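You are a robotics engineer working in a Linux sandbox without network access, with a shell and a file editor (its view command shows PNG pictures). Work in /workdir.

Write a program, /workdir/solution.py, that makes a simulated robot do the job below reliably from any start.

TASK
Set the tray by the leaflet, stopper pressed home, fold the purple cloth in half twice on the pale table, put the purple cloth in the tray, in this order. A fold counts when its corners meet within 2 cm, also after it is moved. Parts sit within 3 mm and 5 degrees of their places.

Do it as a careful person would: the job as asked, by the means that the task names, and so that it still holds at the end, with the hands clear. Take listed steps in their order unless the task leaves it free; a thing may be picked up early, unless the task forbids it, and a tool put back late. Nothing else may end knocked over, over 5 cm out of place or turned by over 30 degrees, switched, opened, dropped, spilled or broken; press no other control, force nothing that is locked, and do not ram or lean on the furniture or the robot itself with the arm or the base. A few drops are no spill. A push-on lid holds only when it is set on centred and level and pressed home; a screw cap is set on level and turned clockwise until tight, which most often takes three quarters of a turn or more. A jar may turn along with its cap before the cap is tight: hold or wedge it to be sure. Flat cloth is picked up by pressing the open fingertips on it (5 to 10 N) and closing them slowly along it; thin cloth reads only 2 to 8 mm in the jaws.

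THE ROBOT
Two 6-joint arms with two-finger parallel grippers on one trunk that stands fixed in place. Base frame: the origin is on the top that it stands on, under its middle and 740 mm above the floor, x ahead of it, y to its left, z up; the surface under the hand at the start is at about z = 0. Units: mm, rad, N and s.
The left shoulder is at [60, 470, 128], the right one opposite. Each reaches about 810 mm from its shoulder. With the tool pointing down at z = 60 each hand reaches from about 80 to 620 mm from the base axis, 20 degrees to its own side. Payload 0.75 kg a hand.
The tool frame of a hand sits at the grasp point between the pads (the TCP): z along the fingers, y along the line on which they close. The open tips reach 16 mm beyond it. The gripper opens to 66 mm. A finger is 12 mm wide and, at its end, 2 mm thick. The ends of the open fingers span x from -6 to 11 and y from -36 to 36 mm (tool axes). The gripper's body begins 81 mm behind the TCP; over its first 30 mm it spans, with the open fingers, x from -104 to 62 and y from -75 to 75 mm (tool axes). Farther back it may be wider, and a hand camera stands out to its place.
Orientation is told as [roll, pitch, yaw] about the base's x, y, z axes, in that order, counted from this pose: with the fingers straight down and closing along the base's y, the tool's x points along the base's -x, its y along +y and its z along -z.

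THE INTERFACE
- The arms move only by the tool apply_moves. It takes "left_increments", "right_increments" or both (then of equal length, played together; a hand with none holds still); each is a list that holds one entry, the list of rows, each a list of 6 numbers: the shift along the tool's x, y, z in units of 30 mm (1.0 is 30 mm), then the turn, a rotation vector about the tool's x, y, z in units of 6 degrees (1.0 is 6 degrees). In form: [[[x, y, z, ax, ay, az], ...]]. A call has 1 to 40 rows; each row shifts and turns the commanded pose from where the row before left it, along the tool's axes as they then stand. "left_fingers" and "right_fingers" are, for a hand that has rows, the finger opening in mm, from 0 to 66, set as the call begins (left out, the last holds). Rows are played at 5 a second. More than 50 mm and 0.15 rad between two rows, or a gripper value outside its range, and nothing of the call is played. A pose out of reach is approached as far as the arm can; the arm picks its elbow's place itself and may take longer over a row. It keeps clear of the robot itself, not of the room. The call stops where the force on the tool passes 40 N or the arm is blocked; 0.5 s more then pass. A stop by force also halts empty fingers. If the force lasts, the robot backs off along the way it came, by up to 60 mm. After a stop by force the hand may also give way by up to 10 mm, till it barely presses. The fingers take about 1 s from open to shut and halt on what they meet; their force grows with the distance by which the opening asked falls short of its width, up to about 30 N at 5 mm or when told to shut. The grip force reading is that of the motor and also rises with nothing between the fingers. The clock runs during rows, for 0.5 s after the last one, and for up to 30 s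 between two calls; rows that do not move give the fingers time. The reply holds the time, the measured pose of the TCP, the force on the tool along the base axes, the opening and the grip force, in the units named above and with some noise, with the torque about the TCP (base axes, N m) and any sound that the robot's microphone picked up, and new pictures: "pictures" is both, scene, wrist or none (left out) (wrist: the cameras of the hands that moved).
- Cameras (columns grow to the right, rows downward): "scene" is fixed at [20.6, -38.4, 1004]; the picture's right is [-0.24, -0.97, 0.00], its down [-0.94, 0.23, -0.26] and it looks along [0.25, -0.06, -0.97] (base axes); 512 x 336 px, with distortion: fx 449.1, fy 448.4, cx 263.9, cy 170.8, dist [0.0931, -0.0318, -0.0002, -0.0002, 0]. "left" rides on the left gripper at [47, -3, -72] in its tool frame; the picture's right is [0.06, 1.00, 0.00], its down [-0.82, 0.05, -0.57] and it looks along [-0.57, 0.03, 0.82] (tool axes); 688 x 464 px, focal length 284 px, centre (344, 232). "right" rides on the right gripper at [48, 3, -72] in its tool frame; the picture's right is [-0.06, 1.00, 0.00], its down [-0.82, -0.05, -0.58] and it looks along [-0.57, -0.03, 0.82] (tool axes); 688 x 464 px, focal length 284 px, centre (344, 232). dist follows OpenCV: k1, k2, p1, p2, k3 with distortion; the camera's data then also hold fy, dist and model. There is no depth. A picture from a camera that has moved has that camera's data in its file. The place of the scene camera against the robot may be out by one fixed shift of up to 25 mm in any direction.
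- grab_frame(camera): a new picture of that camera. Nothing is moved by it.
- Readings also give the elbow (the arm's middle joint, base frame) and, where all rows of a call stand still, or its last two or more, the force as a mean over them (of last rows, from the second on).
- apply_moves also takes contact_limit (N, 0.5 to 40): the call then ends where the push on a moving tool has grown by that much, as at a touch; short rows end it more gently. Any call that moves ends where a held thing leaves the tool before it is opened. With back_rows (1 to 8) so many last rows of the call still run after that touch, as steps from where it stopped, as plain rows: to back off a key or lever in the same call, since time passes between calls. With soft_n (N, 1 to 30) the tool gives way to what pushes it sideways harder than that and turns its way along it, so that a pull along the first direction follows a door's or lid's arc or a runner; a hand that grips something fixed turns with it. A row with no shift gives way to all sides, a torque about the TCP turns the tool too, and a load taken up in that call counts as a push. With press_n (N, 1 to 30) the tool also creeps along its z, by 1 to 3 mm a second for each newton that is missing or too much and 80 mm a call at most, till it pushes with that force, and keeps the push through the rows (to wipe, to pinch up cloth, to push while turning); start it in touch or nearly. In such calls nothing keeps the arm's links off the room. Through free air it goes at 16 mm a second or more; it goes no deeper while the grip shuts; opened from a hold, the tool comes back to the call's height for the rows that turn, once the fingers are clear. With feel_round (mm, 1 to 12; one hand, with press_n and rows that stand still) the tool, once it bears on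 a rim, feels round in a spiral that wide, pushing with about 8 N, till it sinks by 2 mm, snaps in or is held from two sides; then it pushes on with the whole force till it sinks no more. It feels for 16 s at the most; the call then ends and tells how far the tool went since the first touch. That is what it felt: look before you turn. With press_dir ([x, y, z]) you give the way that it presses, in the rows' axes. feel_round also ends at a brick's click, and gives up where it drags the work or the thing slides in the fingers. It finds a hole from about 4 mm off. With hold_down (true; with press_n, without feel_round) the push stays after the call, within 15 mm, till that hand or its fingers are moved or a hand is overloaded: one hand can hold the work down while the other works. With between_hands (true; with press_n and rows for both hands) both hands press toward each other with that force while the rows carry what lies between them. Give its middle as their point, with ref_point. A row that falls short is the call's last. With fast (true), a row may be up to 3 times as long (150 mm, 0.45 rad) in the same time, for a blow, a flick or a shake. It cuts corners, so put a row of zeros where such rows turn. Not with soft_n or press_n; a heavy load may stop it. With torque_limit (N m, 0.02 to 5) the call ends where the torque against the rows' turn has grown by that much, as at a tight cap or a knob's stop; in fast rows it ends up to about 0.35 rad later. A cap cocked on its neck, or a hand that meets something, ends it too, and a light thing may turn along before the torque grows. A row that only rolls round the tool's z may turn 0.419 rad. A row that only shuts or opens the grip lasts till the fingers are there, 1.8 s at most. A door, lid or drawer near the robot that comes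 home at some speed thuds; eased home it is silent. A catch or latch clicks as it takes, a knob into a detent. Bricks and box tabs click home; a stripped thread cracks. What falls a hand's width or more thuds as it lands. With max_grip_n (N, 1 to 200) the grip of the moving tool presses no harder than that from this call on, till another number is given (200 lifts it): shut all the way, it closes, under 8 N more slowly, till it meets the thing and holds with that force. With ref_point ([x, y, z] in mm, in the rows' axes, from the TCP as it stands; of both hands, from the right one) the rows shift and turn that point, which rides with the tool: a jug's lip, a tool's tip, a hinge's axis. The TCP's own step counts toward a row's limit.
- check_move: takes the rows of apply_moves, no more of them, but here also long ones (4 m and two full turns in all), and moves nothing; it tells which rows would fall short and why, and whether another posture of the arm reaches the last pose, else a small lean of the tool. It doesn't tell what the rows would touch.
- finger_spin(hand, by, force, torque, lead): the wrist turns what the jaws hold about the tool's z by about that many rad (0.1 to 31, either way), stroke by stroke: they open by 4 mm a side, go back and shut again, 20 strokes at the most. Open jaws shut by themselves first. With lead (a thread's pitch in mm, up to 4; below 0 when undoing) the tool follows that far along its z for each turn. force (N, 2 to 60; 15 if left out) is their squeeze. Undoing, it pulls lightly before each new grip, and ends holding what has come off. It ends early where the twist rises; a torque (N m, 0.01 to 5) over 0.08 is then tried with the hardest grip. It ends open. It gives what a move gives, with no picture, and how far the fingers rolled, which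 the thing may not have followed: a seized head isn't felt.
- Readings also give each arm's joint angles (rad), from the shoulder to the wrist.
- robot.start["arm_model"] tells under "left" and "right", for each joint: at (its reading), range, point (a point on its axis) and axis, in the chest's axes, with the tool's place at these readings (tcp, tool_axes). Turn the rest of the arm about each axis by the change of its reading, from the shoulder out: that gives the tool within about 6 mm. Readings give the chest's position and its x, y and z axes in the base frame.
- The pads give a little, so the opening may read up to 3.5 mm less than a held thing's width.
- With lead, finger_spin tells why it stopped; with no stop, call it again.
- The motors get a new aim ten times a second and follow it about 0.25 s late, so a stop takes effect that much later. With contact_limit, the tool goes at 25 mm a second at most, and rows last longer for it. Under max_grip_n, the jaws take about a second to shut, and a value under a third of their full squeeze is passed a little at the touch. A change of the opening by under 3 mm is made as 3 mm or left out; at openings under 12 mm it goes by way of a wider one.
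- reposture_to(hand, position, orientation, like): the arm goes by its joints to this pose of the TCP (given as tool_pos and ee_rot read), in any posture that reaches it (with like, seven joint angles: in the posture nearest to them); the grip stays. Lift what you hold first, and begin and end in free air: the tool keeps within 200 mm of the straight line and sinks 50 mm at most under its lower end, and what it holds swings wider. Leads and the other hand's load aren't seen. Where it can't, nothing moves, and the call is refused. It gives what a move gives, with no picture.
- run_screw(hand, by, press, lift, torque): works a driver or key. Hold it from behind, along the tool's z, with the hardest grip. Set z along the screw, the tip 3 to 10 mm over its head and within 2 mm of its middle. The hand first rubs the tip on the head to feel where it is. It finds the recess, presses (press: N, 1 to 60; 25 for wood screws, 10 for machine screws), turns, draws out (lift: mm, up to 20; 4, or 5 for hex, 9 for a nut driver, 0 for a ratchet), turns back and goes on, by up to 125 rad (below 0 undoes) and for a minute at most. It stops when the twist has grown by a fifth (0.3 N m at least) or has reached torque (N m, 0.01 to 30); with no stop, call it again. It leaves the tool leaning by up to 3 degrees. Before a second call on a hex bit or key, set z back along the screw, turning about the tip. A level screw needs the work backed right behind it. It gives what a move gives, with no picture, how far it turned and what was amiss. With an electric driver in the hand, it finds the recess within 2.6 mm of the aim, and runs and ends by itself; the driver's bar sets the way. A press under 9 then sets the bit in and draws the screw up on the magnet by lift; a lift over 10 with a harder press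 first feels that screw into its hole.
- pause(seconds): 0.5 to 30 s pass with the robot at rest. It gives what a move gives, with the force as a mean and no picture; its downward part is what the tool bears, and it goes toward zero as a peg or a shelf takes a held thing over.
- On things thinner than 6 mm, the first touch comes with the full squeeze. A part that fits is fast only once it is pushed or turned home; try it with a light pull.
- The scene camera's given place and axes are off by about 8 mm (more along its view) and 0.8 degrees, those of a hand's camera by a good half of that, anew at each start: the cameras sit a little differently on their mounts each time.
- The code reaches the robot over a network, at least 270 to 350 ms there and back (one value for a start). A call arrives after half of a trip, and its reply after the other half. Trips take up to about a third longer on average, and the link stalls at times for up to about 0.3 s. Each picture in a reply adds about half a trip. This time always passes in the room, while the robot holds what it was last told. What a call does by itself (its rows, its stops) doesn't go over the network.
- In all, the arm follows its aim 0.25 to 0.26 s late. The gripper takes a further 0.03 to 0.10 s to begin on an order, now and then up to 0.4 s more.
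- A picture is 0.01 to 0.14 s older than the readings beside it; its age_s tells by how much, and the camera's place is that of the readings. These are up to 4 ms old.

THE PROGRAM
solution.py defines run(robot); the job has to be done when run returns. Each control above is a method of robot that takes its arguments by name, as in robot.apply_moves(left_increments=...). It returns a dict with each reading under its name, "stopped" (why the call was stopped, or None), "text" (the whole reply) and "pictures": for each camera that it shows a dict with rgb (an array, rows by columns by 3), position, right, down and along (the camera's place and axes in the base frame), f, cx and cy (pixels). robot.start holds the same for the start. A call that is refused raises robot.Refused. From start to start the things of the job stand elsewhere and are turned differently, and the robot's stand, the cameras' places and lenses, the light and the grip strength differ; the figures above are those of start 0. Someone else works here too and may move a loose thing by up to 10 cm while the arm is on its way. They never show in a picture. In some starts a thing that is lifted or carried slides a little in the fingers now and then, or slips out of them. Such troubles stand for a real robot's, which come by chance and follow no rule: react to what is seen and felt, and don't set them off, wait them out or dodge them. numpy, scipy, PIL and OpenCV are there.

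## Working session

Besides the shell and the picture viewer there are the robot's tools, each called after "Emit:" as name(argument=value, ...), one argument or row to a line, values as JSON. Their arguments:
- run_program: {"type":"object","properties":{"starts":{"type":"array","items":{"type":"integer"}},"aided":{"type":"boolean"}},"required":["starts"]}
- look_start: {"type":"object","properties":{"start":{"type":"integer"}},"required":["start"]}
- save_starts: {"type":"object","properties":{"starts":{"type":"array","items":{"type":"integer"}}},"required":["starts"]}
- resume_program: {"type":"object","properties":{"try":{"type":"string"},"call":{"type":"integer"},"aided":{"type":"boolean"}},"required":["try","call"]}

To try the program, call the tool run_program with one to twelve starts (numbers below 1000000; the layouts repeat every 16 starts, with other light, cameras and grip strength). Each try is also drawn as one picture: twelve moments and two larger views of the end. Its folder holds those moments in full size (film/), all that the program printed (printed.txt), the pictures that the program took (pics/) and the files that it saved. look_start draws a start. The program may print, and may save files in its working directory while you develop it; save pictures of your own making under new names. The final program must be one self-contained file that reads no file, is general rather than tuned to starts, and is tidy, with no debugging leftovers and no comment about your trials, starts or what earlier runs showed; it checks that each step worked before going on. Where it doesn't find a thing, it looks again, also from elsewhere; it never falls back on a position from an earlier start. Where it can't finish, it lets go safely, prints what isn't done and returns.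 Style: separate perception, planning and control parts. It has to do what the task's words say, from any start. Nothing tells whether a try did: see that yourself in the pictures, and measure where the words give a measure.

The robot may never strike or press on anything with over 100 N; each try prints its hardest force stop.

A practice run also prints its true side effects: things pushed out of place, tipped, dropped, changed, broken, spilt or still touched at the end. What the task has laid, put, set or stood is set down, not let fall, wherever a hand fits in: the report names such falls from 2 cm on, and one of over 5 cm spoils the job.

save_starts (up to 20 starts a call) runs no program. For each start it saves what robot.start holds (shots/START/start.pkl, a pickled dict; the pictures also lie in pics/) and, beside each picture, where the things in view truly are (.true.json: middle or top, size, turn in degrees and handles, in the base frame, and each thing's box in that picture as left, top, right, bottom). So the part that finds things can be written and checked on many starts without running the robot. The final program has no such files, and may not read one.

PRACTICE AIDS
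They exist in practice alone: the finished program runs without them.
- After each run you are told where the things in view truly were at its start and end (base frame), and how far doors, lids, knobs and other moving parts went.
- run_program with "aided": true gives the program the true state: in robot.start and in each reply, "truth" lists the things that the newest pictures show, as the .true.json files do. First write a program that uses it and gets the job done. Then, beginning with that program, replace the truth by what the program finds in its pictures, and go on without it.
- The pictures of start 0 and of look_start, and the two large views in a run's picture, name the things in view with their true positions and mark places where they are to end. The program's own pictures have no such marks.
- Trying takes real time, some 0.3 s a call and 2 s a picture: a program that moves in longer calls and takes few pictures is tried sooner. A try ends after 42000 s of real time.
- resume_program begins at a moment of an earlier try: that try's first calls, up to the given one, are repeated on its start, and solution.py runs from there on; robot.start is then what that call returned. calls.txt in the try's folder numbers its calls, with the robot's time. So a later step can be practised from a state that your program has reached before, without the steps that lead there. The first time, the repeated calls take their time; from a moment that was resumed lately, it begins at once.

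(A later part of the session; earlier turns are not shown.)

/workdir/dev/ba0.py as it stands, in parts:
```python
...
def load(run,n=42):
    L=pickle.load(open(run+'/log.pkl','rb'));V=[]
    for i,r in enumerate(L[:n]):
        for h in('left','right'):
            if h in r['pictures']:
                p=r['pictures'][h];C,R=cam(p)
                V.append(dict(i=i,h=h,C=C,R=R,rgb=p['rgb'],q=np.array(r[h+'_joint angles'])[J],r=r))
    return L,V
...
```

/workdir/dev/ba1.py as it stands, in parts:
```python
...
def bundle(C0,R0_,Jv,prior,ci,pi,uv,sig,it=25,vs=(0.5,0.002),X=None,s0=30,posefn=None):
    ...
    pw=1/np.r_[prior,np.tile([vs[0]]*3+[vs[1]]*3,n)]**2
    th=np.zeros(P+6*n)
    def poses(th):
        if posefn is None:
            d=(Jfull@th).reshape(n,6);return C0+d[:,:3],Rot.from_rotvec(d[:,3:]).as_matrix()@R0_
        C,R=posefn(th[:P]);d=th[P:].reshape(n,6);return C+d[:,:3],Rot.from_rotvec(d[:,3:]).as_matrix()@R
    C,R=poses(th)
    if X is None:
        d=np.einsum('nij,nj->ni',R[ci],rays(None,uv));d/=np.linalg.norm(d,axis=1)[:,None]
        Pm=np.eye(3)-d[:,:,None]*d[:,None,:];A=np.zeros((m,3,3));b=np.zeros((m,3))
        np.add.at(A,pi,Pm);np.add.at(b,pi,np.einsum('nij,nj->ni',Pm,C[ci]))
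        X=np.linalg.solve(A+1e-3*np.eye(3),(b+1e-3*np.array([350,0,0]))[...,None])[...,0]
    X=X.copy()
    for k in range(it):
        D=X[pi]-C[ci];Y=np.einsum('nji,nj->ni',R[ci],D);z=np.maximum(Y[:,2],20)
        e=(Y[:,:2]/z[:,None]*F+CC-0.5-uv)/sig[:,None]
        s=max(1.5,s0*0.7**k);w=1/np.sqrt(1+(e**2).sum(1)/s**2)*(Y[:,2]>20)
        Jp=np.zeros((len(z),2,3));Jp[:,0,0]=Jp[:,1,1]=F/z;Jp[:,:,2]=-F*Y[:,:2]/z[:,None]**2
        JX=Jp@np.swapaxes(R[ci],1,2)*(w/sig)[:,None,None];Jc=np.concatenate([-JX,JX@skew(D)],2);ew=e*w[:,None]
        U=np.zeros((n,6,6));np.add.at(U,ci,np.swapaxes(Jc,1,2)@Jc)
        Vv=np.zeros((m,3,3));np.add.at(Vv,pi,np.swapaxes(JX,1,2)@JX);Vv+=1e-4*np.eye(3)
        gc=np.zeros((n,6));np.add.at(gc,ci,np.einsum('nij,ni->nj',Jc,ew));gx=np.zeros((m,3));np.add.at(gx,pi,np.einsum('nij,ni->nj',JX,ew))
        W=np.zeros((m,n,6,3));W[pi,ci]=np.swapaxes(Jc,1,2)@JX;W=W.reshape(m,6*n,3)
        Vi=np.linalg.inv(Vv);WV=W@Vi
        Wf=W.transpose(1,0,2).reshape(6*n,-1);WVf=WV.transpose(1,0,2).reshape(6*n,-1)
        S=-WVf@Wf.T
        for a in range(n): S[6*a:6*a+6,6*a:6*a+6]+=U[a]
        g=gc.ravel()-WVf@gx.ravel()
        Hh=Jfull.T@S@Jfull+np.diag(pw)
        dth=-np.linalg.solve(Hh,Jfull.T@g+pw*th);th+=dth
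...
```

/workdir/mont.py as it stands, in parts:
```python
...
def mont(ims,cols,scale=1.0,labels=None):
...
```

```bash
cd /workdir; mkdir -p src; cat > src/10_geometry.py <<'E'
import itertools
from dataclasses import dataclass

import cv2
import numpy as np
from scipy import ndimage
from scipy.optimize import least_squares
from scipy.spatial.transform import Rotation

HANDS = ("left", "right")
UP = np.array([0.0, 0.0, 1.0])
TOOL_DOWN = np.diag([-1.0, 1.0, -1.0])


class Unfinished(Exception):
    """A step could not be done, even after looking and trying again."""


# =============================================================================
# Geometry and kinematics
# =============================================================================

def unit(v):
    v = np.asarray(v, float)
    return v / np.maximum(np.linalg.norm(v, axis=-1, keepdims=True), 1e-9)


def dist(a, b):
    return float(np.linalg.norm(np.subtract(a, b)))


def at(xy, z):
    return np.array([xy[0], xy[1], z], float)


def heading(v):
    return float(np.arctan2(v[1], v[0]))


def along(angle):
    return np.array([np.cos(angle), np.sin(angle)])


def wrap(angle, period=2 * np.pi):
    return (angle + period / 2) % period - period / 2


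def turn(vector):
    return cv2.Rodrigues(np.asarray(vector, float))[0]


def turn_vector(matrix):
    return Rotation.from_matrix(matrix).as_rotvec()


def skew(v):
    half = np.zeros(v.shape[:-1] + (3, 3))
    half[..., 0, 1], half[..., 0, 2], half[..., 1, 2] = -v[..., 2], v[..., 1], -v[..., 0]
    return half - np.swapaxes(half, -1, -2)


def hand_axes(yaw, lean=0.0, toward=None):
    """Tool axes with the fingers down, their tips swung by `lean` toward a heading."""
    toward = yaw if toward is None else toward
    return turn(lean * at(along(toward - np.pi / 2), 0)) @ turn(yaw * UP) @ TOOL_DOWN


@dataclass
class Pose:
    p: np.ndarray
    R: np.ndarray

    def __matmul__(self, other):
        return Pose(self.p + self.R @ other.p, self.R @ other.R)

    def inverse(self):
        return Pose(-self.R.T @ self.p, self.R.T)

    def apply(self, points):
        return np.asarray(points, float) @ self.R.T + self.p

    def shifted(self, offset):
        return Pose(self.p + offset, self.R)

    @property
    def yaw(self):
        return heading(self.R[:, 1]) - np.pi / 2


class Chain:
    """Kinematics of one arm, built from the robot's own description of it."""

    JOINTS = [0, 1, 3, 4, 5, 6]

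    def __init__(self, model, chest):
        readings = np.array(model["at"])[self.JOINTS]
        axes = unit(np.array(model["axis"])[self.JOINTS])
        points = np.array(model["point"])[self.JOINTS] + chest
        frame, self.axes, self.points = Pose(np.zeros(3), np.eye(3)), [], []
        for reading, axis, point in zip(readings, axes, points):
            self.axes.append(np.round(frame.R @ axis))
            self.points.append(frame.apply(point))
            frame = frame @ self._hinge(axis, point, -reading)
        self.tcp = frame.apply(np.array(model["tcp"]) + chest)
        self.signs = np.sum(self.axes, axis=1)
        self.limits = np.array(model["range"])[self.JOINTS]
        self.shoulder = self.points[1]

    @staticmethod
    def _hinge(axis, point, angle):
        rotation = turn(axis * angle)
        return Pose(point - rotation @ point, rotation)

    def links(self, q):
        """The tool's pose, and the axis and a point of each joint."""
        frame, axes, points = Pose(np.zeros(3), np.eye(3)), [], []
        for angle, axis, point in zip(q, self.axes, self.points):
            axes.append(frame.R @ axis)
            points.append(frame.apply(point))
            frame = frame @ self._hinge(axis, point, angle)
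        return Pose(frame.apply(self.tcp), frame.R), np.array(axes), np.array(points)

    def forward(self, q):
        return self.links(q)[0]

    def inverse(self, pose):
        """Joint angles with the elbow up, or None if the arm is too short."""
        shoulder, elbow, wrist = self.points[1], self.points[2], self.points[4]
        goal = pose.p - pose.R[:, 2] * (self.tcp[2] - wrist[2]) - shoulder
        upper, fore = elbow - shoulder, wrist - elbow
        a, b = np.linalg.norm(upper), np.linalg.norm(fore)
        cosine = (goal @ goal - a * a - b * b) / (2 * a * b)
        if abs(cosine) > 1:
            return None
        bend, kink = np.arccos(cosine), np.arctan2(upper[0], upper[2])
        swing = heading(goal)
        pitch = (np.arctan2(np.hypot(*goal[:2]), goal[2]) - kink
                 - np.arctan2(b * np.sin(bend), a + b * cosine))
        rest = (turn(swing * UP) @ turn([0, pitch + bend + kink, 0])).T @ pose.R
        return self.signs * [swing, pitch, bend + kink, np.arctan2(rest[1, 2], rest[0, 2]),
                             np.arccos(np.clip(rest[2, 2], -1, 1)),
                             np.arctan2(rest[2, 1], -rest[2, 0])]

    def margin(self, q):
        """How far a posture is from joint limits and singularities, in rad."""
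        if q is None:
            return -1.0
        return min((q - self.limits[:, 0]).min(), (self.limits[:, 1] - q).min(),
                   q[2] - 0.36, q[4] - 0.2)


E
cat > src/20_calibration.py <<'E'
# =============================================================================
# Perception: pictures and self-calibration
# =============================================================================

TIP = 16.0              # the finger tips reach this far beyond the TCP
FULL_OPEN = 66.0


@dataclass
class View:
    """A hand camera's picture with the calibrated poses of camera and tool."""
    hand: str
    rgb: np.ndarray
    f: float
    centre: np.ndarray
    camera: Pose
    tool: Pose
    q: np.ndarray
    opening: float

    def project(self, points):
        local = self.camera.inverse().apply(points)
        return local[..., :2] / np.maximum(local[..., 2:], 1e-3) * self.f + self.centre

    def rays(self, pixels):
        flat = (np.asarray(pixels, float) - self.centre) / self.f
        return unit(np.concatenate([flat, np.ones_like(flat[..., :1])], -1) @ self.camera.R.T)

    def on_level(self, pixels, z):
        rays = self.rays(pixels)
        return self.camera.p + rays * (z - self.camera.p[2]) / np.minimum(rays[..., 2:], -1e-3)

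    def clear_of_fingers(self):
        """Mask of the pixels that the hand's own fingers do not cover."""
        mask = np.ones(self.rgb.shape[:2], np.uint8)
        half = self.opening / 2
        outline = np.array([(7, -2, 22), (-8, -2, 22), (-30, -4, -25), (-30, 60, -25),
                            (25, 60, -45), (25, 20, -35), (9, 7, 18)], float)
        for side in (-1, 1):
            points = (outline + (0, half, 0)) * (1, side, 1)
            hull = cv2.convexHull(self.project(self.tool.apply(points)).astype(np.int32))
            cv2.fillConvexPoly(mask, hull, 0)
        return mask > 0


def nearest_to_rays(origins, rays, groups, count):
    """For each group of rays, the point that is closest to all of them."""
    across = np.eye(3) - rays[:, :, None] * rays[:, None, :]
    normal, rhs = np.tile(1e-6 * np.eye(3), (count, 1, 1)), np.zeros((count, 3))
    np.add.at(normal, groups, across)
    np.add.at(rhs, groups, np.einsum("nij,nj->ni", across, origins))
    return np.linalg.solve(normal, rhs[..., None])[..., 0]


def find_features(view):
    grey = cv2.cvtColor(view.rgb, cv2.COLOR_RGB2GRAY)
    grey = (255 * (grey / 255.0) ** 0.6).astype(np.uint8)
    sift = cv2.SIFT_create(1500, 3, 0.012, 12, 1.6, True)
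    points, codes = sift.detectAndCompute(grey, view.clear_of_fingers().astype(np.uint8))
    if codes is None:
        return np.zeros((0, 2)), np.zeros(0), np.zeros((0, 128), np.float32)
    return (np.array([k.pt for k in points]), np.array([k.size for k in points]),
            np.sqrt(codes / codes.sum(1, keepdims=True)))


def match_features(view_a, features_a, view_b, features_b):
    """Index pairs of the features that two views share."""
    (pixels_a, _, codes_a), (pixels_b, _, codes_b) = features_a, features_b
    if min(len(codes_a), len(codes_b)) < 10:
        return []
    gaps = np.sqrt(np.maximum(2 - 2 * codes_a @ codes_b.T, 0))
    i, j = np.arange(len(gaps)), gaps.argmin(1)
    best, second = np.partition(gaps, 1, axis=1)[:, :2].T
    baseline = unit(view_b.camera.p - view_a.camera.p)
    coplanar = np.abs(np.cross(view_a.rays(pixels_a), view_b.rays(pixels_b[j])) @ baseline) < 0.15
    keep = (gaps.argmin(0)[j] == i) & (best < 0.78 * second) & (best < 0.5) & coplanar
    i, j = i[keep], j[keep]
    if len(i) < 10:
        return []
    _, inliers = cv2.findEssentialMat((pixels_a[i] - view_a.centre) / view_a.f,
                                      (pixels_b[j] - view_b.centre) / view_b.f,
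                                      np.eye(3), cv2.RANSAC, 0.999, 1.2 / view_a.f)
    if inliers is None or inliers.sum() < 10:
        return []
    return np.c_[i, j][inliers.ravel() > 0]


def feature_tracks(views):
    """Sightings of scene points seen in three or more views: view, point, pixel, noise."""
    features = [find_features(view) for view in views]
    parent = {}

    def root(node):
        while parent.setdefault(node, node) != node:
            node = parent[node]
        return node

    for a, b in itertools.combinations(range(len(views)), 2):
        for i, j in match_features(views[a], features[a], views[b], features[b]):
            parent[root((a, i))] = root((b, j))
    tracks = {}
    for node in list(parent):
        tracks.setdefault(root(node), []).append(node)
    rows, count = [], 0
    for track in tracks.values():
        seen_in = [a for a, _ in track]
        track = [(a, i) for a, i in track if seen_in.count(a) == 1]
        if len(track) >= 3:
            rows += [(a, count, *features[a][0][i], features[a][1][i]) for a, i in track]
            count += 1
    rows = np.array(rows).reshape(-1, 5)
    return (rows[:, 0].astype(int), rows[:, 1].astype(int), rows[:, 2:4],
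            np.hypot(0.4, 0.07 * rows[:, 4]))


class Calibration:
    """Bundle adjustment of both arms' joint offsets and camera mounts.

    Per hand the unknowns are six joint offsets, then the camera's shift and turn in tool axes;
    each view has a small pose error of its own besides.
    """

    HAND_SPREAD = [0.03, 0.015, 0.015, 0.06, 0.03, 0.03, 4, 4, 4, 0.008, 0.008, 0.008]
    VIEW_SPREAD = [0.3, 0.3, 0.3, 0.001, 0.001, 0.001]

    def __init__(self, views, chains, mounts):
        self.views, self.chains, self.mounts = views, chains, mounts
        self.view_of, self.point_of, self.pixels, self.noise = feature_tracks(views)
        self.weights = 1 / np.array(self.HAND_SPREAD * 2 + self.VIEW_SPREAD * len(views)) ** 2
        self.unknowns = np.zeros(len(self.weights))
        self.points = self.errors = self.doubt = None

    def result(self, hand):
        """The joint offsets of an arm and its camera's pose on the tool."""
        own = self.unknowns[12 * HANDS.index(hand):][:12]
        mount = self.mounts[hand]
        return own[:6].copy(), Pose(mount.p + own[6:9], turn(own[9:]) @ mount.R)

    def _cameras(self):
        """Each view's camera, and how its shift and turn depend on the unknowns."""
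        places, axes, slope = [], [], np.zeros((6 * len(self.views), len(self.unknowns)))
        for k, view in enumerate(self.views):
            offsets, mount = self.result(view.hand)
            tool, joint_axes, joint_points = self.chains[view.hand].links(view.q + offsets)
            camera, own = tool @ mount, slice(24 + 6 * k, 30 + 6 * k)
            places.append(camera.p + self.unknowns[own][:3])
            axes.append(turn(self.unknowns[own][3:]) @ camera.R)
            block = slope[6 * k:6 * k + 6, 12 * HANDS.index(view.hand):]
            block[:3, :6] = np.cross(joint_axes, camera.p - joint_points).T
            block[3:, :6] = joint_axes.T
            block[:3, 6:9] = block[3:, 9:12] = tool.R
            slope[6 * k:6 * k + 6, own] = np.eye(6)
        return np.array(places), np.array(axes), slope

    def _step(self, tolerance):
        """One robust Gauss-Newton step, with the scene points eliminated."""
        places, axes, slope = self._cameras()
        v, p, n, m = self.view_of, self.point_of, len(self.views), len(self.points)
        f = np.array([view.f for view in self.views])[v, None]
        centre = np.array([view.centre for view in self.views])[v]
        reach = self.points[p] - places[v]
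        local = np.einsum("nji,nj->ni", axes[v], reach)
        depth = np.maximum(local[:, 2:], 20)
        error = (local[:, :2] / depth * f + centre - self.pixels) / self.noise[:, None]
        self.errors = np.linalg.norm(error, axis=1)
        trust = (local[:, 2] > 20) / np.sqrt(1 + (self.errors / tolerance) ** 2)
        lens = np.concatenate([np.tile(np.eye(2), (len(v), 1, 1)),
                               -(local[:, :2] / depth)[:, :, None]], 2) * (f / depth)[:, :, None]
        by_point = lens @ np.swapaxes(axes[v], 1, 2) * (trust / self.noise)[:, None, None]
        by_camera = np.concatenate([-by_point, by_point @ skew(reach)], 2)
        error = error * trust[:, None]

        point_normal, point_pull = np.tile(1e-4 * np.eye(3), (m, 1, 1)), np.zeros((m, 3))
        np.add.at(point_normal, p, np.swapaxes(by_point, 1, 2) @ by_point)
        np.add.at(point_pull, p, np.einsum("nij,ni->nj", by_point, error))
        camera_normal, camera_pull = np.zeros((n, 6, n, 6)), np.zeros((n, 6))
        np.add.at(camera_normal, (v, slice(None), v), np.swapaxes(by_camera, 1, 2) @ by_camera)
        np.add.at(camera_pull, v, np.einsum("nij,ni->nj", by_camera, error))
        link = np.zeros((m, n, 6, 3))
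        link[p, v] = np.swapaxes(by_camera, 1, 2) @ by_point
        link, inverse = link.reshape(m, 6 * n, 3), np.linalg.inv(point_normal)
        scaled = (link @ inverse).transpose(1, 0, 2).reshape(6 * n, -1)
        link = link.transpose(1, 0, 2).reshape(6 * n, -1)

        normal = slope.T @ (camera_normal.reshape(6 * n, -1) - scaled @ link.T) @ slope
        normal += np.diag(self.weights)
        pull = slope.T @ (camera_pull.ravel() - scaled @ point_pull.ravel())
        step = -np.linalg.solve(normal, pull + self.weights * self.unknowns)
        self.unknowns += step
        self.points -= np.einsum("nij,nj->ni", inverse,
                                 point_pull + (slope @ step @ link).reshape(m, 3))
        self.doubt = np.sqrt(np.diag(np.linalg.inv(normal))[:24]).reshape(2, 12)

    def _keep(self, good):
        good &= np.bincount(self.point_of[good], minlength=len(self.points))[self.point_of] >= 3
        kept, self.point_of = np.unique(self.point_of[good], return_inverse=True)
        self.view_of, self.pixels, self.noise = (self.view_of[good], self.pixels[good],
                                                 self.noise[good])
        self.points = self.points[kept]

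    def solve(self):
        """Returns whether the pictures fix both arms well enough."""
        if len(self.view_of) < 300:
            return False
        places, axes, _ = self._cameras()
        rays = np.array([axes[k] @ np.append((pixel - self.views[k].centre) / self.views[k].f, 1)
                         for k, pixel in zip(self.view_of, self.pixels)])
        self.points = nearest_to_rays(places[self.view_of], unit(rays), self.point_of,
                                      self.point_of.max() + 1)
        for k in range(20):
            self._step(max(1.5, 30 * 0.75 ** k))
        self._keep(self.errors < 3.5)
        for _ in range(6):
            self._step(1.5)
        return bool(self.doubt[:, 3].max() < 0.005 and self.doubt[:, 6:9].max() < 2.0)


E
cat > src/60_control.py <<'E'
# =============================================================================
# Control: the two arms
# =============================================================================

class Arm:
    """One arm: its calibration, its latest readings and the pose it is commanded to."""

    FRICTION = np.array([2.3, 11.0, 7.0, 2.5, 3.3, 3.5]) / 1000    # dead band of each joint, rad

    def __init__(self, name, start):
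        self.name = name
        self.chain = Chain(start["arm_model"][name], np.array(start["chest position"]))
        self.offsets = np.zeros(6)
        self.read(start)
        picture = start["pictures"][name]
        axes = Rotation.from_matrix(np.c_[picture["right"], picture["down"], picture["along"]])
        self.nominal_mount = self.pose.inverse() @ Pose(np.array(picture["position"], float),
                                                        axes.as_matrix())
        self.mount = self.nominal_mount
        self.drag = np.zeros(6)
        self.command = self.q + self.sag(self.q)
        self.goal = self.pose

    def read(self, reply):
        axes = Rotation.from_euler("xyz", reply[self.name + "_ee_rot"]).as_matrix() @ TOOL_DOWN
        q = self.chain.inverse(Pose(np.array(reply[self.name + "_tool_pos"], float), axes))
        told = np.array(reply[self.name + "_joint angles"])[Chain.JOINTS]
        self.q = q if q is not None and np.abs(q - told).max() < 0.02 else told
        self.opening = reply[self.name + "_opening"]
        self.grip = reply[self.name + "_finger_force"]
        self.force = np.array(reply.get(self.name + "_mean force",
                                        reply[self.name + "_wrist_force"]))

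    @property
    def pose(self):
        return self.chain.forward(self.q + self.offsets)

    def joints_for(self, pose):
        q = self.chain.inverse(pose)
        return None if q is None else q - self.offsets

    def margin(self, pose):
        return self.chain.margin(self.joints_for(pose))

    def bearing(self, point):
        """The heading from the shoulder to a point."""
        return heading(np.asarray(point)[:2] - self.chain.shoulder[:2])

    def sag(self, q):
        """What has to be added to the command to carry the arm's own weight."""
        _, axes, points = self.chain.links(q)
        outward = np.cross(axes[1], UP)
        upper, fore = (points[2] - points[1]) @ outward, (points[4] - points[2]) @ outward
        return np.array([0, -0.048 * upper - 0.029 * fore, -0.02 * fore, 0, 0, 0]) / 1000

    def commands_for(self, poses):
        """Joint commands along a path, each leading by the friction that it has to overcome."""
        commands, drag, last = [], self.drag.copy(), self.q.copy()
        for pose in poses:
            q = self.joints_for(pose)
            if self.chain.margin(q) < 0.015:
                raise Unfinished(f"the {self.name} hand cannot reach {np.round(pose.p)}")
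            moves = np.abs(q - last) > 0.0007
            drag[moves], last[moves] = np.sign(q - last)[moves], q[moves]
            commands.append(q + self.sag(q) + drag * self.FRICTION)
        return commands

    def rows_for(self, commands):
        rows, last = [], self.chain.forward(self.command)
        for command in commands:
            pose = self.chain.forward(command)
            step = last.inverse() @ pose
            rows.append([*map(float, step.p / 30), *map(float, turn_vector(step.R) / np.radians(6))])
            last = pose
        return rows

    def rebase(self, before, played):
        """After a free move, works out from the readings where in its dead band each joint is."""
        if played:
            change = played[-1] - played[max(len(played) - 3, 0)] if len(played) > 2 else 0 * before
            moved = self.q - before
            sliding = (np.abs(moved) > 0.0015) & (change * moved >= 0)
            lag = (played[-1] - self.q - self.sag(self.q)) / self.FRICTION
            self.drag = np.where(sliding, np.sign(moved), np.clip(lag, -1, 1))
        else:
            self.drag = np.zeros(6)
        self.command = self.q + self.sag(self.q) + self.drag * self.FRICTION

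    def view(self, picture, q=None):
        q = self.q if q is None else q
        tool = self.chain.forward(q + self.offsets)
        centre = np.array([picture["cx"], picture["cy"]]) - 0.5
        return View(self.name, picture["rgb"], picture["f"], centre, tool @ self.mount, tool, q,
                    self.opening)


class Rig:
    """Moves the arms along paths of true tool poses and takes their pictures."""

    MAX_ROWS = 40

    def __init__(self, robot):
        self.robot = robot
        self.arms = {hand: Arm(hand, robot.start) for hand in HANDS}
        self.reply = robot.start

    def _between(self, arm, a, b, share):
        """A pose on the straight line from a to b; the hand turns the way its wrist allows."""
        roll = 0.0
        qa, qb = arm.joints_for(a), arm.joints_for(b)
        if qa is not None and qb is not None:
            roll = (qb - qa)[5] * arm.chain.signs[5] - (qb - qa)[0] * arm.chain.signs[0]
        swing = turn_vector(b.R @ turn(-roll * UP) @ a.R.T)
        pose = Pose(a.p + share * (b.p - a.p), turn(share * swing) @ a.R @ turn(share * roll * UP))
        return pose, abs(roll) + np.linalg.norm(swing)

    def _sample(self, paths, step):
        """Cuts the hands' paths into rows that are played together."""
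        poses = {hand: [] for hand in paths}
        last = {hand: self.arms[hand].pose for hand in paths}
        for k in range(max(map(len, paths.values()))):
            goals = {hand: path[min(k, len(path) - 1)] for hand, path in paths.items()}
            count = int(np.ceil(max(
                max(dist(last[hand].p, goal.p) / step,
                    self._between(self.arms[hand], last[hand], goal, 1)[1] / 0.125, 0.1)
                for hand, goal in goals.items())))
            for hand, goal in goals.items():
                poses[hand] += [self._between(self.arms[hand], last[hand], goal, (i + 1) / count)[0]
                                for i in range(count)]
            last = goals
        return poses

    def _send(self, rows, fingers=None, **options):
        for hand in rows:
            options[hand + "_increments"] = [rows[hand]]
            if fingers and hand in fingers:
                options[hand + "_fingers"] = float(fingers[hand])
        self.reply = self.robot.apply_moves(**options)
        for arm in self.arms.values():
            arm.read(self.reply)
        return self.reply["stopped"] or ("out of reach" if "out of reach" in self.reply["text"]
                                         else None)

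    def move(self, paths, step=35.0, rest=1, touching=False, fingers=None, **options):
        """Plays a path (a pose or a list of poses) per hand. Returns why it stopped, or None."""
        paths = {hand: path if isinstance(path, list) else [path] for hand, path in paths.items()}
        commands = {hand: self.arms[hand].commands_for(poses)
                    for hand, poses in self._sample(paths, step).items()}
        commands = {hand: list_ + list_[-1:] * rest for hand, list_ in commands.items()}
        for first in range(0, len(next(iter(commands.values()))), self.MAX_ROWS):
            part = {hand: list_[first:first + self.MAX_ROWS] for hand, list_ in commands.items()}
            before = {hand: self.arms[hand].q for hand in part}
            stop = self._send({hand: self.arms[hand].rows_for(part[hand]) for hand in part},
                              fingers, **options)
            for hand in part:
                arm = self.arms[hand]
                arm.goal, arm.command = paths[hand][-1], part[hand][-1]
                if stop or not touching:
                    arm.rebase(before[hand], None if stop else part[hand][:len(part[hand]) - rest])
            if stop:
                return stop
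        return None

    def settle(self, goals, tolerance=0.8, tries=4):
        """Nudges the hands until they are where they should be."""
        for _ in range(tries):
            off = {hand: goal for hand, goal in goals.items()
                   if dist(self.arms[hand].pose.p, goal.p) > tolerance}
            if not off or self.move(off):
                return

    def fingers(self, openings, rows=3, **options):
        return self._send({hand: [[0.0] * 6] * rows for hand in openings}, openings, **options)

    def look(self, hand):
        return self.arms[hand].view(self.robot.grab_frame(camera=hand)["pictures"][hand])


E
cat > src/85_dev.py <<'E'
import pickle, os, time
DEV = dict(n=0, views=[])
def keep(view, tag=""):
    DEV["n"] += 1
    name = f"d{DEV['n']:03d}_{tag}_{view.hand}"
    cv2.imwrite(name + ".png", view.rgb[:, :, ::-1])
    d = dict(view.__dict__); d.pop("rgb"); d["camera"] = (view.camera.p, view.camera.R); d["tool"] = (view.tool.p, view.tool.R)
    d["name"] = name; d["truth"] = DEV.get("truth"); d["clock"] = DEV.get("clock")
    DEV["views"].append(d)
    pickle.dump(DEV["views"], open("views.pkl", "wb"))
    return view
class Spy:
    def __init__(s, robot): s.r = robot; s.start = robot.start; s.Refused = robot.Refused; s.note(robot.start); s.n = 0
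    def note(s, r):
        if r.get("truth"): DEV["truth"] = {**(DEV.get("truth") or {}), **{t["name"]: t for t in r["truth"]}}
        if "clock" in r: DEV["clock"] = r["clock"]
    def __getattr__(s, k):
        f = getattr(s.r, k)
        def g(*a, **kw):
            r = f(*a, **kw); s.note(r); s.n += 1; DEV["calls"] = s.n
            if r.get("stopped") or "out of reach" in r["text"]: print("  [stop]", s.n, r.get("stopped"), [l for l in r["text"].split("\n") if "out of reach" in l])
            for l in r["text"].split("\n"):
                if "sound" in l or "heard" in l: print("  [snd]", s.n, l)
            return r
        return g
np.set_printoptions(precision=1, suppress=True, linewidth=200)
def say(*a): print(f"[{DEV.get('calls')} t={DEV.get('clock')}]", *a, flush=True)


E
cat > dev/e1.py <<'E'
SURVEY = [  # x, y toward own side, z, yaw toward own side, lean, lean heading
    (270, 230, 230, 0.0, 0.0, 0), (220, 140, 190, -0.9, 0.25, -0.5), (330, 330, 170, -1.2, 0.2, -1.2),
    (200, 300, 150, 0.3, 0.3, 0.0), (330, 200, 240, -1.5, 0.0, 0), (190, 200, 250, -0.3, 0.3, 0.6), (340, 190, 150, 0.6, -0.15, 0.2), (250, 320, 240, -0.6, -0.2, -0.8)]
def run(robot):
    robot = Spy(robot)
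    try: print(os.getcwd(), os.listdir('/workdir'))
    except Exception as e: print(e)
    rig = Rig(robot); views = []
    for x, y, z, yaw, lean, tw in SURVEY:
        g = {h: Pose(np.array([x, s * y - 60., z]), hand_axes(s * yaw, lean, s * tw)) for h, s in zip(HANDS, (1, -1))}
        rig.move(g, pictures="wrist")
        say({h: rig.arms[h].pose.p - g[h].p for h in HANDS})
        views += [keep(rig.arms[h].view(rig.reply["pictures"][h]), "survey") for h in HANDS]
    t = time.time()
    cal = Calibration(views, {h: a.chain for h, a in rig.arms.items()}, {h: a.nominal_mount for h, a in rig.arms.items()})
    print(cal.solve(), time.time() - t, len(cal.points), len(cal.view_of))
    sc = np.array([57.3] * 6 + [1] * 3 + [57.3] * 3)
    with np.printoptions(precision=2): print(cal.unknowns[:24].reshape(2, 12) * sc, cal.doubt * sc)
    for h, a in rig.arms.items(): a.offsets, a.mount = cal.result(h)
    # accuracy of moves, table touch
    for h, xy in (("left", (170, 80)), ("right", (170, -150)), ("right", (200, -120))):
        a = rig.arms[h]; R = hand_axes(a.bearing(xy))
        rig.move({h: Pose(at(xy, 150), R)}); say(h, a.pose.p - a.goal.p)
        g = Pose(at(xy, 40), R)
        rig.move({h: g}); say(h, a.pose.p - a.goal.p, a.force)
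        for k in range(3):
            rig.move({h: g}); say("  settle", a.pose.p - a.goal.p, a.force)
        for z in (24, 20, 18, 16, 14, 12, 10, 8):
            rig.move({h: Pose(at(xy, z), R)}, step=6, rest=2, touching=True); say("  z", z, a.pose.p - at(xy, 0), a.force)
        rig.move({h: g}); say("  up", a.pose.p - a.goal.p, a.force)
        rig.move({h: Pose(at(xy, 0), R)}, step=4, contact_limit=4); say("  contact", a.pose.p - at(xy, 0), a.force)
        rig.fingers({h: 66}); say("  still", a.pose.p - at(xy, 0), a.force)
        rig.move({h: g}); say("  up", a.pose.p - a.goal.p, a.force)
        rig.move({h: Pose(at(xy, 20), R)}, step=8)
        rig.fingers({h: 66}, rows=8, press_n=6); say("  press", a.pose.p - at(xy, 0), a.force); print(rig.reply["text"][-300:] if xy[0] == 200 else "")
        rig.fingers({h: 66}); say("  still", a.pose.p - at(xy, 0), a.force); a.rebase(None, None)
        rig.move({h: g}); say("  up", a.pose.p - a.goal.p, a.force)
        if h == "left": rig.move({h: Pose(at((250, 250), 220), R)})
E
cat > build.sh <<'E'
#!/bin/sh
# usage: build.sh dev/main.py  (dev build)
cd /workdir; cat src/[0-8]*.py "$1" > solution.py; python3 -m py_compile solution.py
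E
chmod +x build.sh; ./build.sh dev/e1.py; python3 - <<'E'
import pickle
exec(open('/workdir/solution.py').read())
class R: start=pickle.load(open('/workdir/shots/3/start.pkl','rb'))
rig=Rig(R)
for x, y, z, yaw, lean, tw in SURVEY:
    print([round(rig.arms[h].margin(Pose(np.array([x, s * y - 60., z]), hand_axes(s * yaw, lean, s * tw))),2) for h, s in zip(HANDS, (1, -1))])
print(hand_axes(0,0.3,0))
L=pickle.load(open('/workdir/runs/003_start3/log.pkl','rb'));ims=[]
for i in (1,43,47,51):
    for h in HANDS:
        a=rig.arms[h];a.read(L[i]);v=a.view(L[i]['pictures'][h]);im=v.rgb[:,:,::-1].copy();im[~v.clear_of_fingers(),1]=120;ims.append(im)
import sys;sys.path.insert(0,'/workdir');from mont import mont
cv2.imwrite('/workdir/v/a.png',mont(ims,4,0.6))
E
```

```text
[np.float64(0.62), np.float64(0.64)]
[np.float64(0.93), np.float64(0.99)]
[np.float64(0.98), np.float64(0.95)]
[np.float64(0.9), np.float64(0.63)]
[np.float64(0.51), np.float64(0.6)]
[np.float64(0.47), np.float64(0.52)]
[np.float64(0.69), np.float64(0.77)]
[np.float64(0.42), np.float64(0.42)]
[[-1.  -0.   0.3]
 [ 0.   1.   0. ]
 [-0.3  0.  -1. ]]
```

View /workdir/v/a.png

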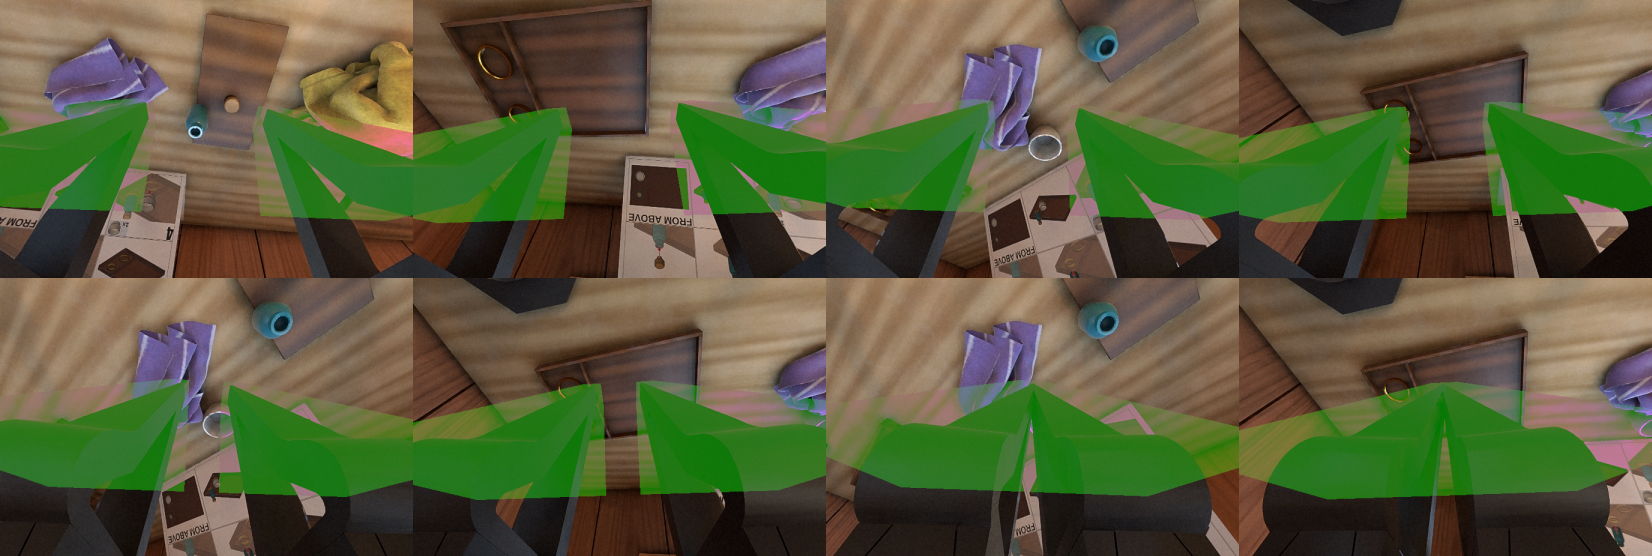

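```bash
cd /workdir; python3 - <<'E'
import pickle
exec(open('/workdir/solution.py').read())
class R: start=pickle.load(open('/workdir/shots/3/start.pkl','rb'))
rig=Rig(R)
L=pickle.load(open('/workdir/runs/003_start3/log.pkl','rb'))
m=np.mean([r['pictures']['left']['rgb'] for r in L[:42]],0)
g=lambda im:(255*(im/255.)**0.5).astype(np.uint8)[:,:,::-1].copy()
ims=[g(m),g(L[47]['pictures']['left']['rgb'])]
out=[]
for im in ims:
    im=cv2.resize(im,None,fx=1.4,fy=1.4)
    for x in range(0,688,50): cv2.line(im,(int(x*1.4),0),(int(x*1.4),700),(0,255,0),1);cv2.putText(im,str(x),(int(x*1.4),12),0,.4,(0,0,0))
    for y in range(0,464,50): cv2.line(im,(0,int(y*1.4)),(1000,int(y*1.4)),(0,255,0),1);cv2.putText(im,str(y),(0,int(y*1.4)),0,.4,(0,0,0))
    out.append(im)
print(L[47]['left_opening'])
cv2.imwrite('v/a.png',np.hstack(out))
a=rig.arms['left'];a.read(L[1]);v=a.view(L[1]['pictures']['left'])
for p in [(5,33,16),(-5,33,16),(0,33,0),(5,-33,16),(-5,-33,16),(-10,33,-20),(-20,33,-40),(-20,33,-60)]: print(p,v.project(v.tool.apply(p)))
E
```

```text
25.0
(5, 33, 16) [439.6 190.3]
(-5, 33, 16) [432.6 215.1]
(0, 33, 0) [449.9 228.7]
(5, -33, 16) [245.2 179.4]
(-5, -33, 16) [249.1 205.4]
(-10, 33, -20) [462.3 301.3]
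(-20, 33, -40) [478.8 397.3]
(-20, 33, -60) [523.3 517.9]
```

View /workdir/v/a.png

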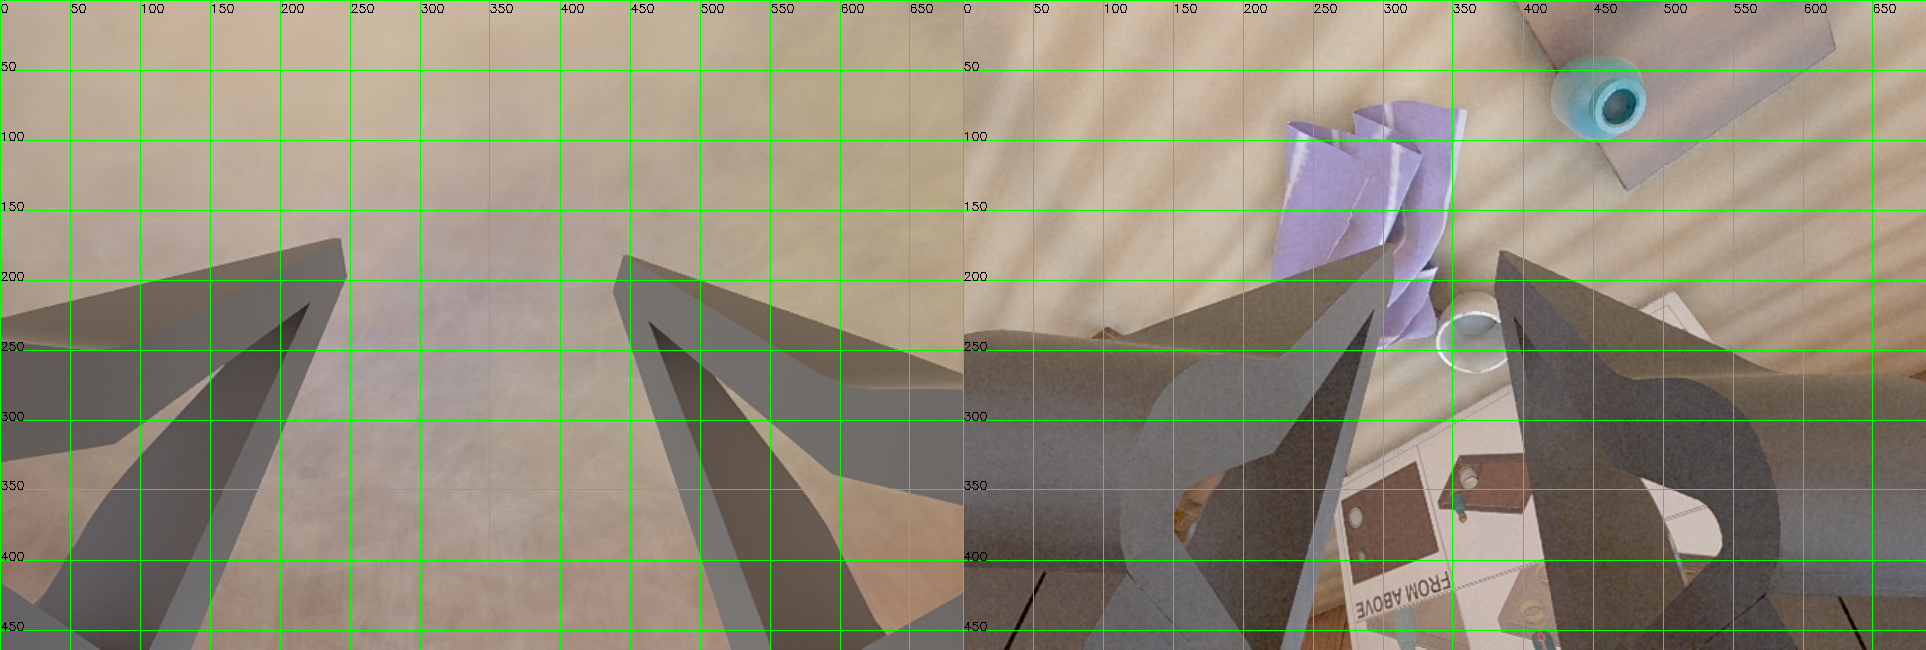

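```bash
cd /workdir; python3 - <<'E'
s=open('src/20_calibration.py').read()
a=s.index("        outline = np.array([(7, -2");b=s.index("        for side in (-1, 1):")
s=s[:a]+"""        outline = np.array([(11, -2, 17), (-4, -2, 18), (-36, -3, -60), (-36, 70, -60),
                            (17, 70, -33), (17, 30, -29)], float)
"""+s[b:]
s=s.replace("""            hull = cv2.convexHull(self.project(self.tool.apply(points)).astype(np.int32))
            cv2.fillConvexPoly(mask, hull, 0)
""","""            cv2.fillPoly(mask, [self.project(self.tool.apply(points)).astype(np.int32)], 0)
""")
open('src/20_calibration.py','w').write(s)
E
./build.sh dev/e1.py; python3 - <<'E'
import pickle
exec(open('/workdir/solution.py').read())
class R: start=pickle.load(open('/workdir/shots/3/start.pkl','rb'))
rig=Rig(R)
L=pickle.load(open('/workdir/runs/003_start3/log.pkl','rb'));ims=[]
for i in (1,51):
    for h in HANDS:
        a=rig.arms[h];a.read(L[i]);v=a.view(L[i]['pictures'][h]);im=v.rgb[:,:,::-1].copy();im[~v.clear_of_fingers(),1]=120;ims.append(im)
import sys;sys.path.insert(0,'/workdir');from mont import mont
cv2.imwrite('/workdir/v/a.png',mont(ims,4,0.5))
E
```

```text
(no output)
```

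View /workdir/v/a.png

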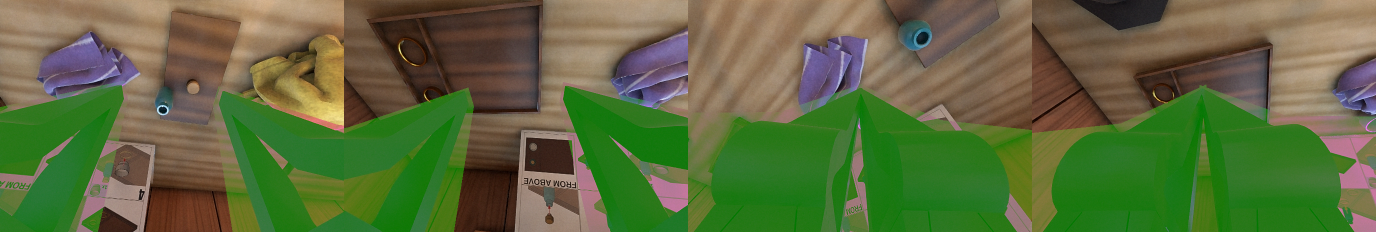

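Emit:
run_program(
  starts=[3],
  aided=true,
)

```text
start 3: the program ran to its end; ended at 131 s after 72 calls; force stops 0; side effects: none; picture: runs/004_start3/film.png
truly, at the start (base frame, mm): compress tray middle [347.0, -368.0, 11.0], turned -87.0 degrees; teal flask middle [365.0, 183.0, 44.0], turned 147.0 degrees; dipping bowl middle [443.0, 32.0, 21.0], turned 80.0 degrees; cork stopper middle [338.0, 238.0, 21.0], turned -93.0 degrees; purple cloth middle [350.0, 4.0, 19.0], its own corners [[378.0, 50.0, 1.0], [365.0, -74.0, 1.0], [311.0, 62.0, 22.0], [327.0, 128.0, 2.0]], 23% lying open; pale table top [335.0, -60.0, 0.0], turned -90.0 degrees; tray top [344.0, -323.0, 8.0], turned -87.0 degrees; small board middle [328.0, 239.0, 10.0], turned -93.0 degrees; leaflet middle [616.0, -51.0, 133.0], turned -92.0 degrees; yellow t-shirt middle [323.0, 445.0, 35.0], its own corners (two of the hem, then the upper outer ends) [[262.0, 443.0, 2.0], [320.0, 448.0, 1.0], [357.0, 352.0, 1.0], [280.0, 516.0, 1.0]], the middle of its top edge [407.0, 431.0, 2.0], 19% lying open
truly, at the end (base frame, mm): compress tray middle [347.0, -368.0, 11.0], turned -87.0 degrees; teal flask middle [365.0, 183.0, 44.0], turned 147.0 degrees; dipping bowl middle [443.0, 32.0, 21.0], turned 80.0 degrees; cork stopper middle [338.0, 238.0, 21.0], turned -93.0 degrees; purple cloth middle [350.0, 4.0, 19.0], its own corners [[378.0, 50.0, 1.0], [365.0, -74.0, 1.0], [311.0, 62.0, 22.0], [327.0, 128.0, 2.0]], 23% lying open; pale table top [335.0, -60.0, 0.0], turned -90.0 degrees; tray top [344.0, -323.0, 8.0], turned -87.0 degrees; small board middle [328.0, 239.0, 10.0], turned -93.0 degrees; yellow t-shirt middle [323.0, 445.0, 35.0], its own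 corners (two of the hem, then the upper outer ends) [[262.0, 443.0, 2.0], [320.0, 448.0, 1.0], [357.0, 352.0, 1.0], [280.0, 516.0, 1.0]], the middle of its top edge [407.0, 431.0, 2.0], 19% lying open; leaflet middle [616.0, -51.0, 133.0], turned -92.0 degrees
 [0.2 1.  0.3] [-2.2 -3.  -1.6]
[36 t=76.7]   z 24 [ 0.7 -0.2 24.3] [0.5 1.8 3.7]
[37 t=78.2]   z 20 [ 0.3 -0.7 20.6] [1.  1.3 3.6]
[38 t=79.6]   z 18 [ 0.4 -1.  18. ] [-2.6 -5.3  1.8]
[39 t=81.0]   z 16 [ 0.5 -0.7 18. ] [-3.  -6.3  4.6]
[40 t=82.5]   z 14 [ 0.5 -0.6 17.8] [-2.1 -8.6 10.1]
[41 t=84.0]   z 12 [ 0.5 -0.4 17.9] [ 0.2 -4.7 21.9]
[42 t=85.6]   z 10 [ 0.3 -0.4 17.8] [ 0.2 -8.8 29.8]
[43 t=87.2]   z 8 [ 0.4 -0.5 17.8] [-1.5 -9.6 28. ]
[44 t=88.5]   up [-0.4 -1.6 -4.4] [-0.8 -1.6 -5.2]
  [stop] 45 stopped in row 1 (right hand): the force on the tool changed by as much as was asked; the commanded pose now lies on the row's line, as far along as the tool got []
[45 t=89.8]   contact [ 0.2  0.4 35.5] [-0.2  0.9 -0.1]
[46 t=91.2]   still [ 0.2  0.4 35.5] [0.7 1.2 0.1]
[47 t=92.5]   up [ 0.   0.2 -1. ] [ 2.3  6.3 -2.6]
[49 t=96.5]   press [-0.6 -1.5 18.3] [1.4 0.1 9.7]

[50 t=98.0]   still [-0.6 -1.5 18.3] [1.8 2.6 4.7]
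[51 t=99.2]   up [-1.8 -3.9 -7.2] [-0.5 -0.9 -5.1]
[52 t=101.0] right [-0.8 -0.2  0.1]
[53 t=102.9] right [1.4 1.7 5.2] [1.7 2.2 3.1]
[54 t=104.1]   settle [-0.1 -0.6 -0.7] [0.6 0.3 2.4]
[55 t=105.4]   settle [ 0.  -0.3 -0.8] [ 1.2  2.9 -1.1]
[56 t=106.6]   settle [ 0.1  0.5 -0.9] [ 1.5  5.7 -0.8]
[57 t=108.5]   z 24 [ 0.4  0.1 25.5] [0.8 0.4 2.9]
[58 t=109.9]   z 20 [ 0.7  0.6 21.5] [1.1 1.5 3.2]
[59 t=111.4]   z 18 [ 0.4  0.7 19.1] [0.8 1.4 3.3]
[60 t=112.8]   z 16 [ 0.5  0.3 17.7] [0.6 1.6 4.3]
[61 t=114.3]   z 14 [ 0.6  0.4 17.7] [-0.6 -1.5  8.8]
[62 t=115.7]   z 12 [ 0.5  0.6 17.7] [-1.1 -3.2 13.5]
[63 t=117.3]   z 10 [ 0.5  0.6 17.6] [ 0.  -3.9 19.5]
[64 t=119.0]   z 8 [ 0.5  0.7 17.5] [-1.4 -7.6 25.7]
[65 t=120.2]   up [ 0.4 -1.1 -3.8] [-0.9 -0.6 -5.8]
  [stop] 66 stopped in row 1 (right hand): the force on the tool changed by as much as was asked; the commanded pose now lies on the row's line, as far along as the tool got []
[66 t=121.6]   contact [ 0.7 -0.1 36.3] [0.2 0.3 1.5]
[67 t=123.1]   still [ 0.3  0.1 36.2] [0.8 1.8 0.6]
[68 t=124.3]   up [-0.4 -0.9 -4.3] [ 3.5  6.4 -2.5]
[70 t=128.3]   press [ 0.1  1.5 17.8] [1.4 0.7 9.8]
 1.967, 0.089, 0.89, 0.002]
right_elbow: [113.2, -345.0, 401.9]
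right joints allow a turn about the tool's z of: [2.967, -2.967]
chest position: [-0.0, -0.1, 128.0]
chest axes: [[1.0, 0.0, 0.0001], [0.0, 1.0, 0.0], [-0.0001, 0.0, 1.0]]
hardest press of base, trunk or arm so far: 41 N
stops so far: 1
[71 t=129.7]   still [ 0.1  1.5 17.8] [2.4 2.4 5.3]
[72 t=131.0]   up [-1.8 -5.8 -7.4] [ 1.   0.1 -4.9]
```

```bash
cd /workdir; head -38 runs/004_start3/printed.txt | cut -c1-220
```

```text
/workdir/runs/004_start3 ['kin0.py', 'src', 'NOTES.md', 'shots', 'solution.py', 'dev', 'v', 'mont.py', 'build.sh', '__pycache__', 'pics', 'start0', 'runs']
[1 t=1.7] {'left': array([ 1.5, -1.6, -3.3]), 'right': array([ 0.4,  0.6, -1.5])}
[2 t=4.9] {'left': array([-0.8,  0.7,  3.3]), 'right': array([-0.5, -0.8,  1. ])}
[3 t=7.7] {'left': array([ 1.1, -2. , -0.3]), 'right': array([-1.7,  0.4, -2. ])}
  [stop] 4 stopped in row 16 (right hand): the arm was blocked (upper arm on something outside); the commanded pose is now the measured one []
[4 t=11.9] {'left': array([17.2,  7.5,  0.4]), 'right': array([ 23.6, -10.3,   1.3])}
[5 t=16.5] {'left': array([2., 0., 2.]), 'right': array([-0.5, -0.3,  2.2])}
[6 t=20.4] {'left': array([ 0. , -1.4, -2.8]), 'right': array([0.7, 0.5, 0.4])}
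[7 t=24.0] {'left': array([-0.4,  0.7,  3.7]), 'right': array([-0.2, -1.2,  1.6])}
[8 t=27.6] {'left': array([ 2.4, -1.7, -1.8]), 'right': array([ 1.1,  0.3, -0.9])}
True 2.9506924152374268 157 543
[[-0.9  -0.01 -0.62  2.73  0.43 -0.06 -0.24  0.76  0.66  0.31 -0.24 -0.  ]
 [ 1.32  0.59 -0.7  -4.86  0.61 -0.34  0.38  1.47  0.17  0.44 -0.47 -0.04]] [[0.1  0.17 0.23 0.06 0.19 0.45 0.51 0.56 0.98 0.08 0.1  0.44]
 [0.12 0.2  0.27 0.06 0.2  0.47 0.57 0.7  1.34 0.08 0.09 0.44]]
[9 t=33.6] left [-1.7  0.8  2.3]
[10 t=35.4] left [ 0.3 -0.9  1.5] [ 0.7 -2.4  4. ]
[11 t=36.7]   settle [ 0.3  0.  -1.4] [ 0.8 -2.8  3.4]
[12 t=37.9]   settle [-0.1  1.2 -0.9] [-0.8  3.9 -3.7]
[13 t=39.2]   settle [ 0.3 -0.7  0.6] [-1.4  3.9 -3.3]
[14 t=41.0]   z 24 [-0.2 -0.9 25.5] [ 0.1 -2.3  3. ]
[15 t=42.5]   z 20 [-0.1 -0.9 21.8] [ 0.4 -2.4  2.9]
[16 t=44.0]   z 18 [ 0.  -1.8 19.6] [-1.6  4.6  1.6]
[17 t=45.5]   z 16 [-0.1 -1.4 17.2] [ 0.7 -1.4  2.3]
[18 t=47.0]   z 14 [ 0.  -1.2 16.3] [ 0.2 -1.1  7. ]
[19 t=48.4]   z 12 [ 0.1 -1.3 16.3] [-0.7  0.2 14.3]
[20 t=50.0]   z 10 [ 0.2 -1.5 16.2] [-0.1  1.6 19.5]
[21 t=51.7]   z 8 [ 0.3 -1.6 16.2] [-1.9  2.7 22.5]
[22 t=52.9]   up [-0.9  1.  -4.7] [-0.8  2.9 -4.8]
  [stop] 23 stopped in row 1 (left hand): the force on the tool changed by as much as was asked; the commanded pose now lies on the row's line, as far along as the tool got []
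[23 t=54.5]   contact [ 0.1 -1.1 34.7] [ 0.2 -2.7 -0.7]
[24 t=56.0]   still [ 0.1 -1.1 34.7] [ 0.8 -3.1 -0.1]
[25 t=57.2]   up [-0.2  1.4 -4. ] [ 1.6 -1.9 -3.6]
[27 t=61.3]   press [-0.6 -0.8 16.6] [-0.5 -0.7  9.7]

[28 t=62.7]   still [-0.6 -0.8 16.6] [-0.8 -1.2  6.9]
[29 t=64.0]   up [-1.3  4.7 -8.8] [-0.6  1.7 -4.8]
[31 t=69.3] right [ 2.3  2.3 -1.9]
[32 t=71.1] right [-0.   0.4  1.1] [1.  1.2 4.8]
```

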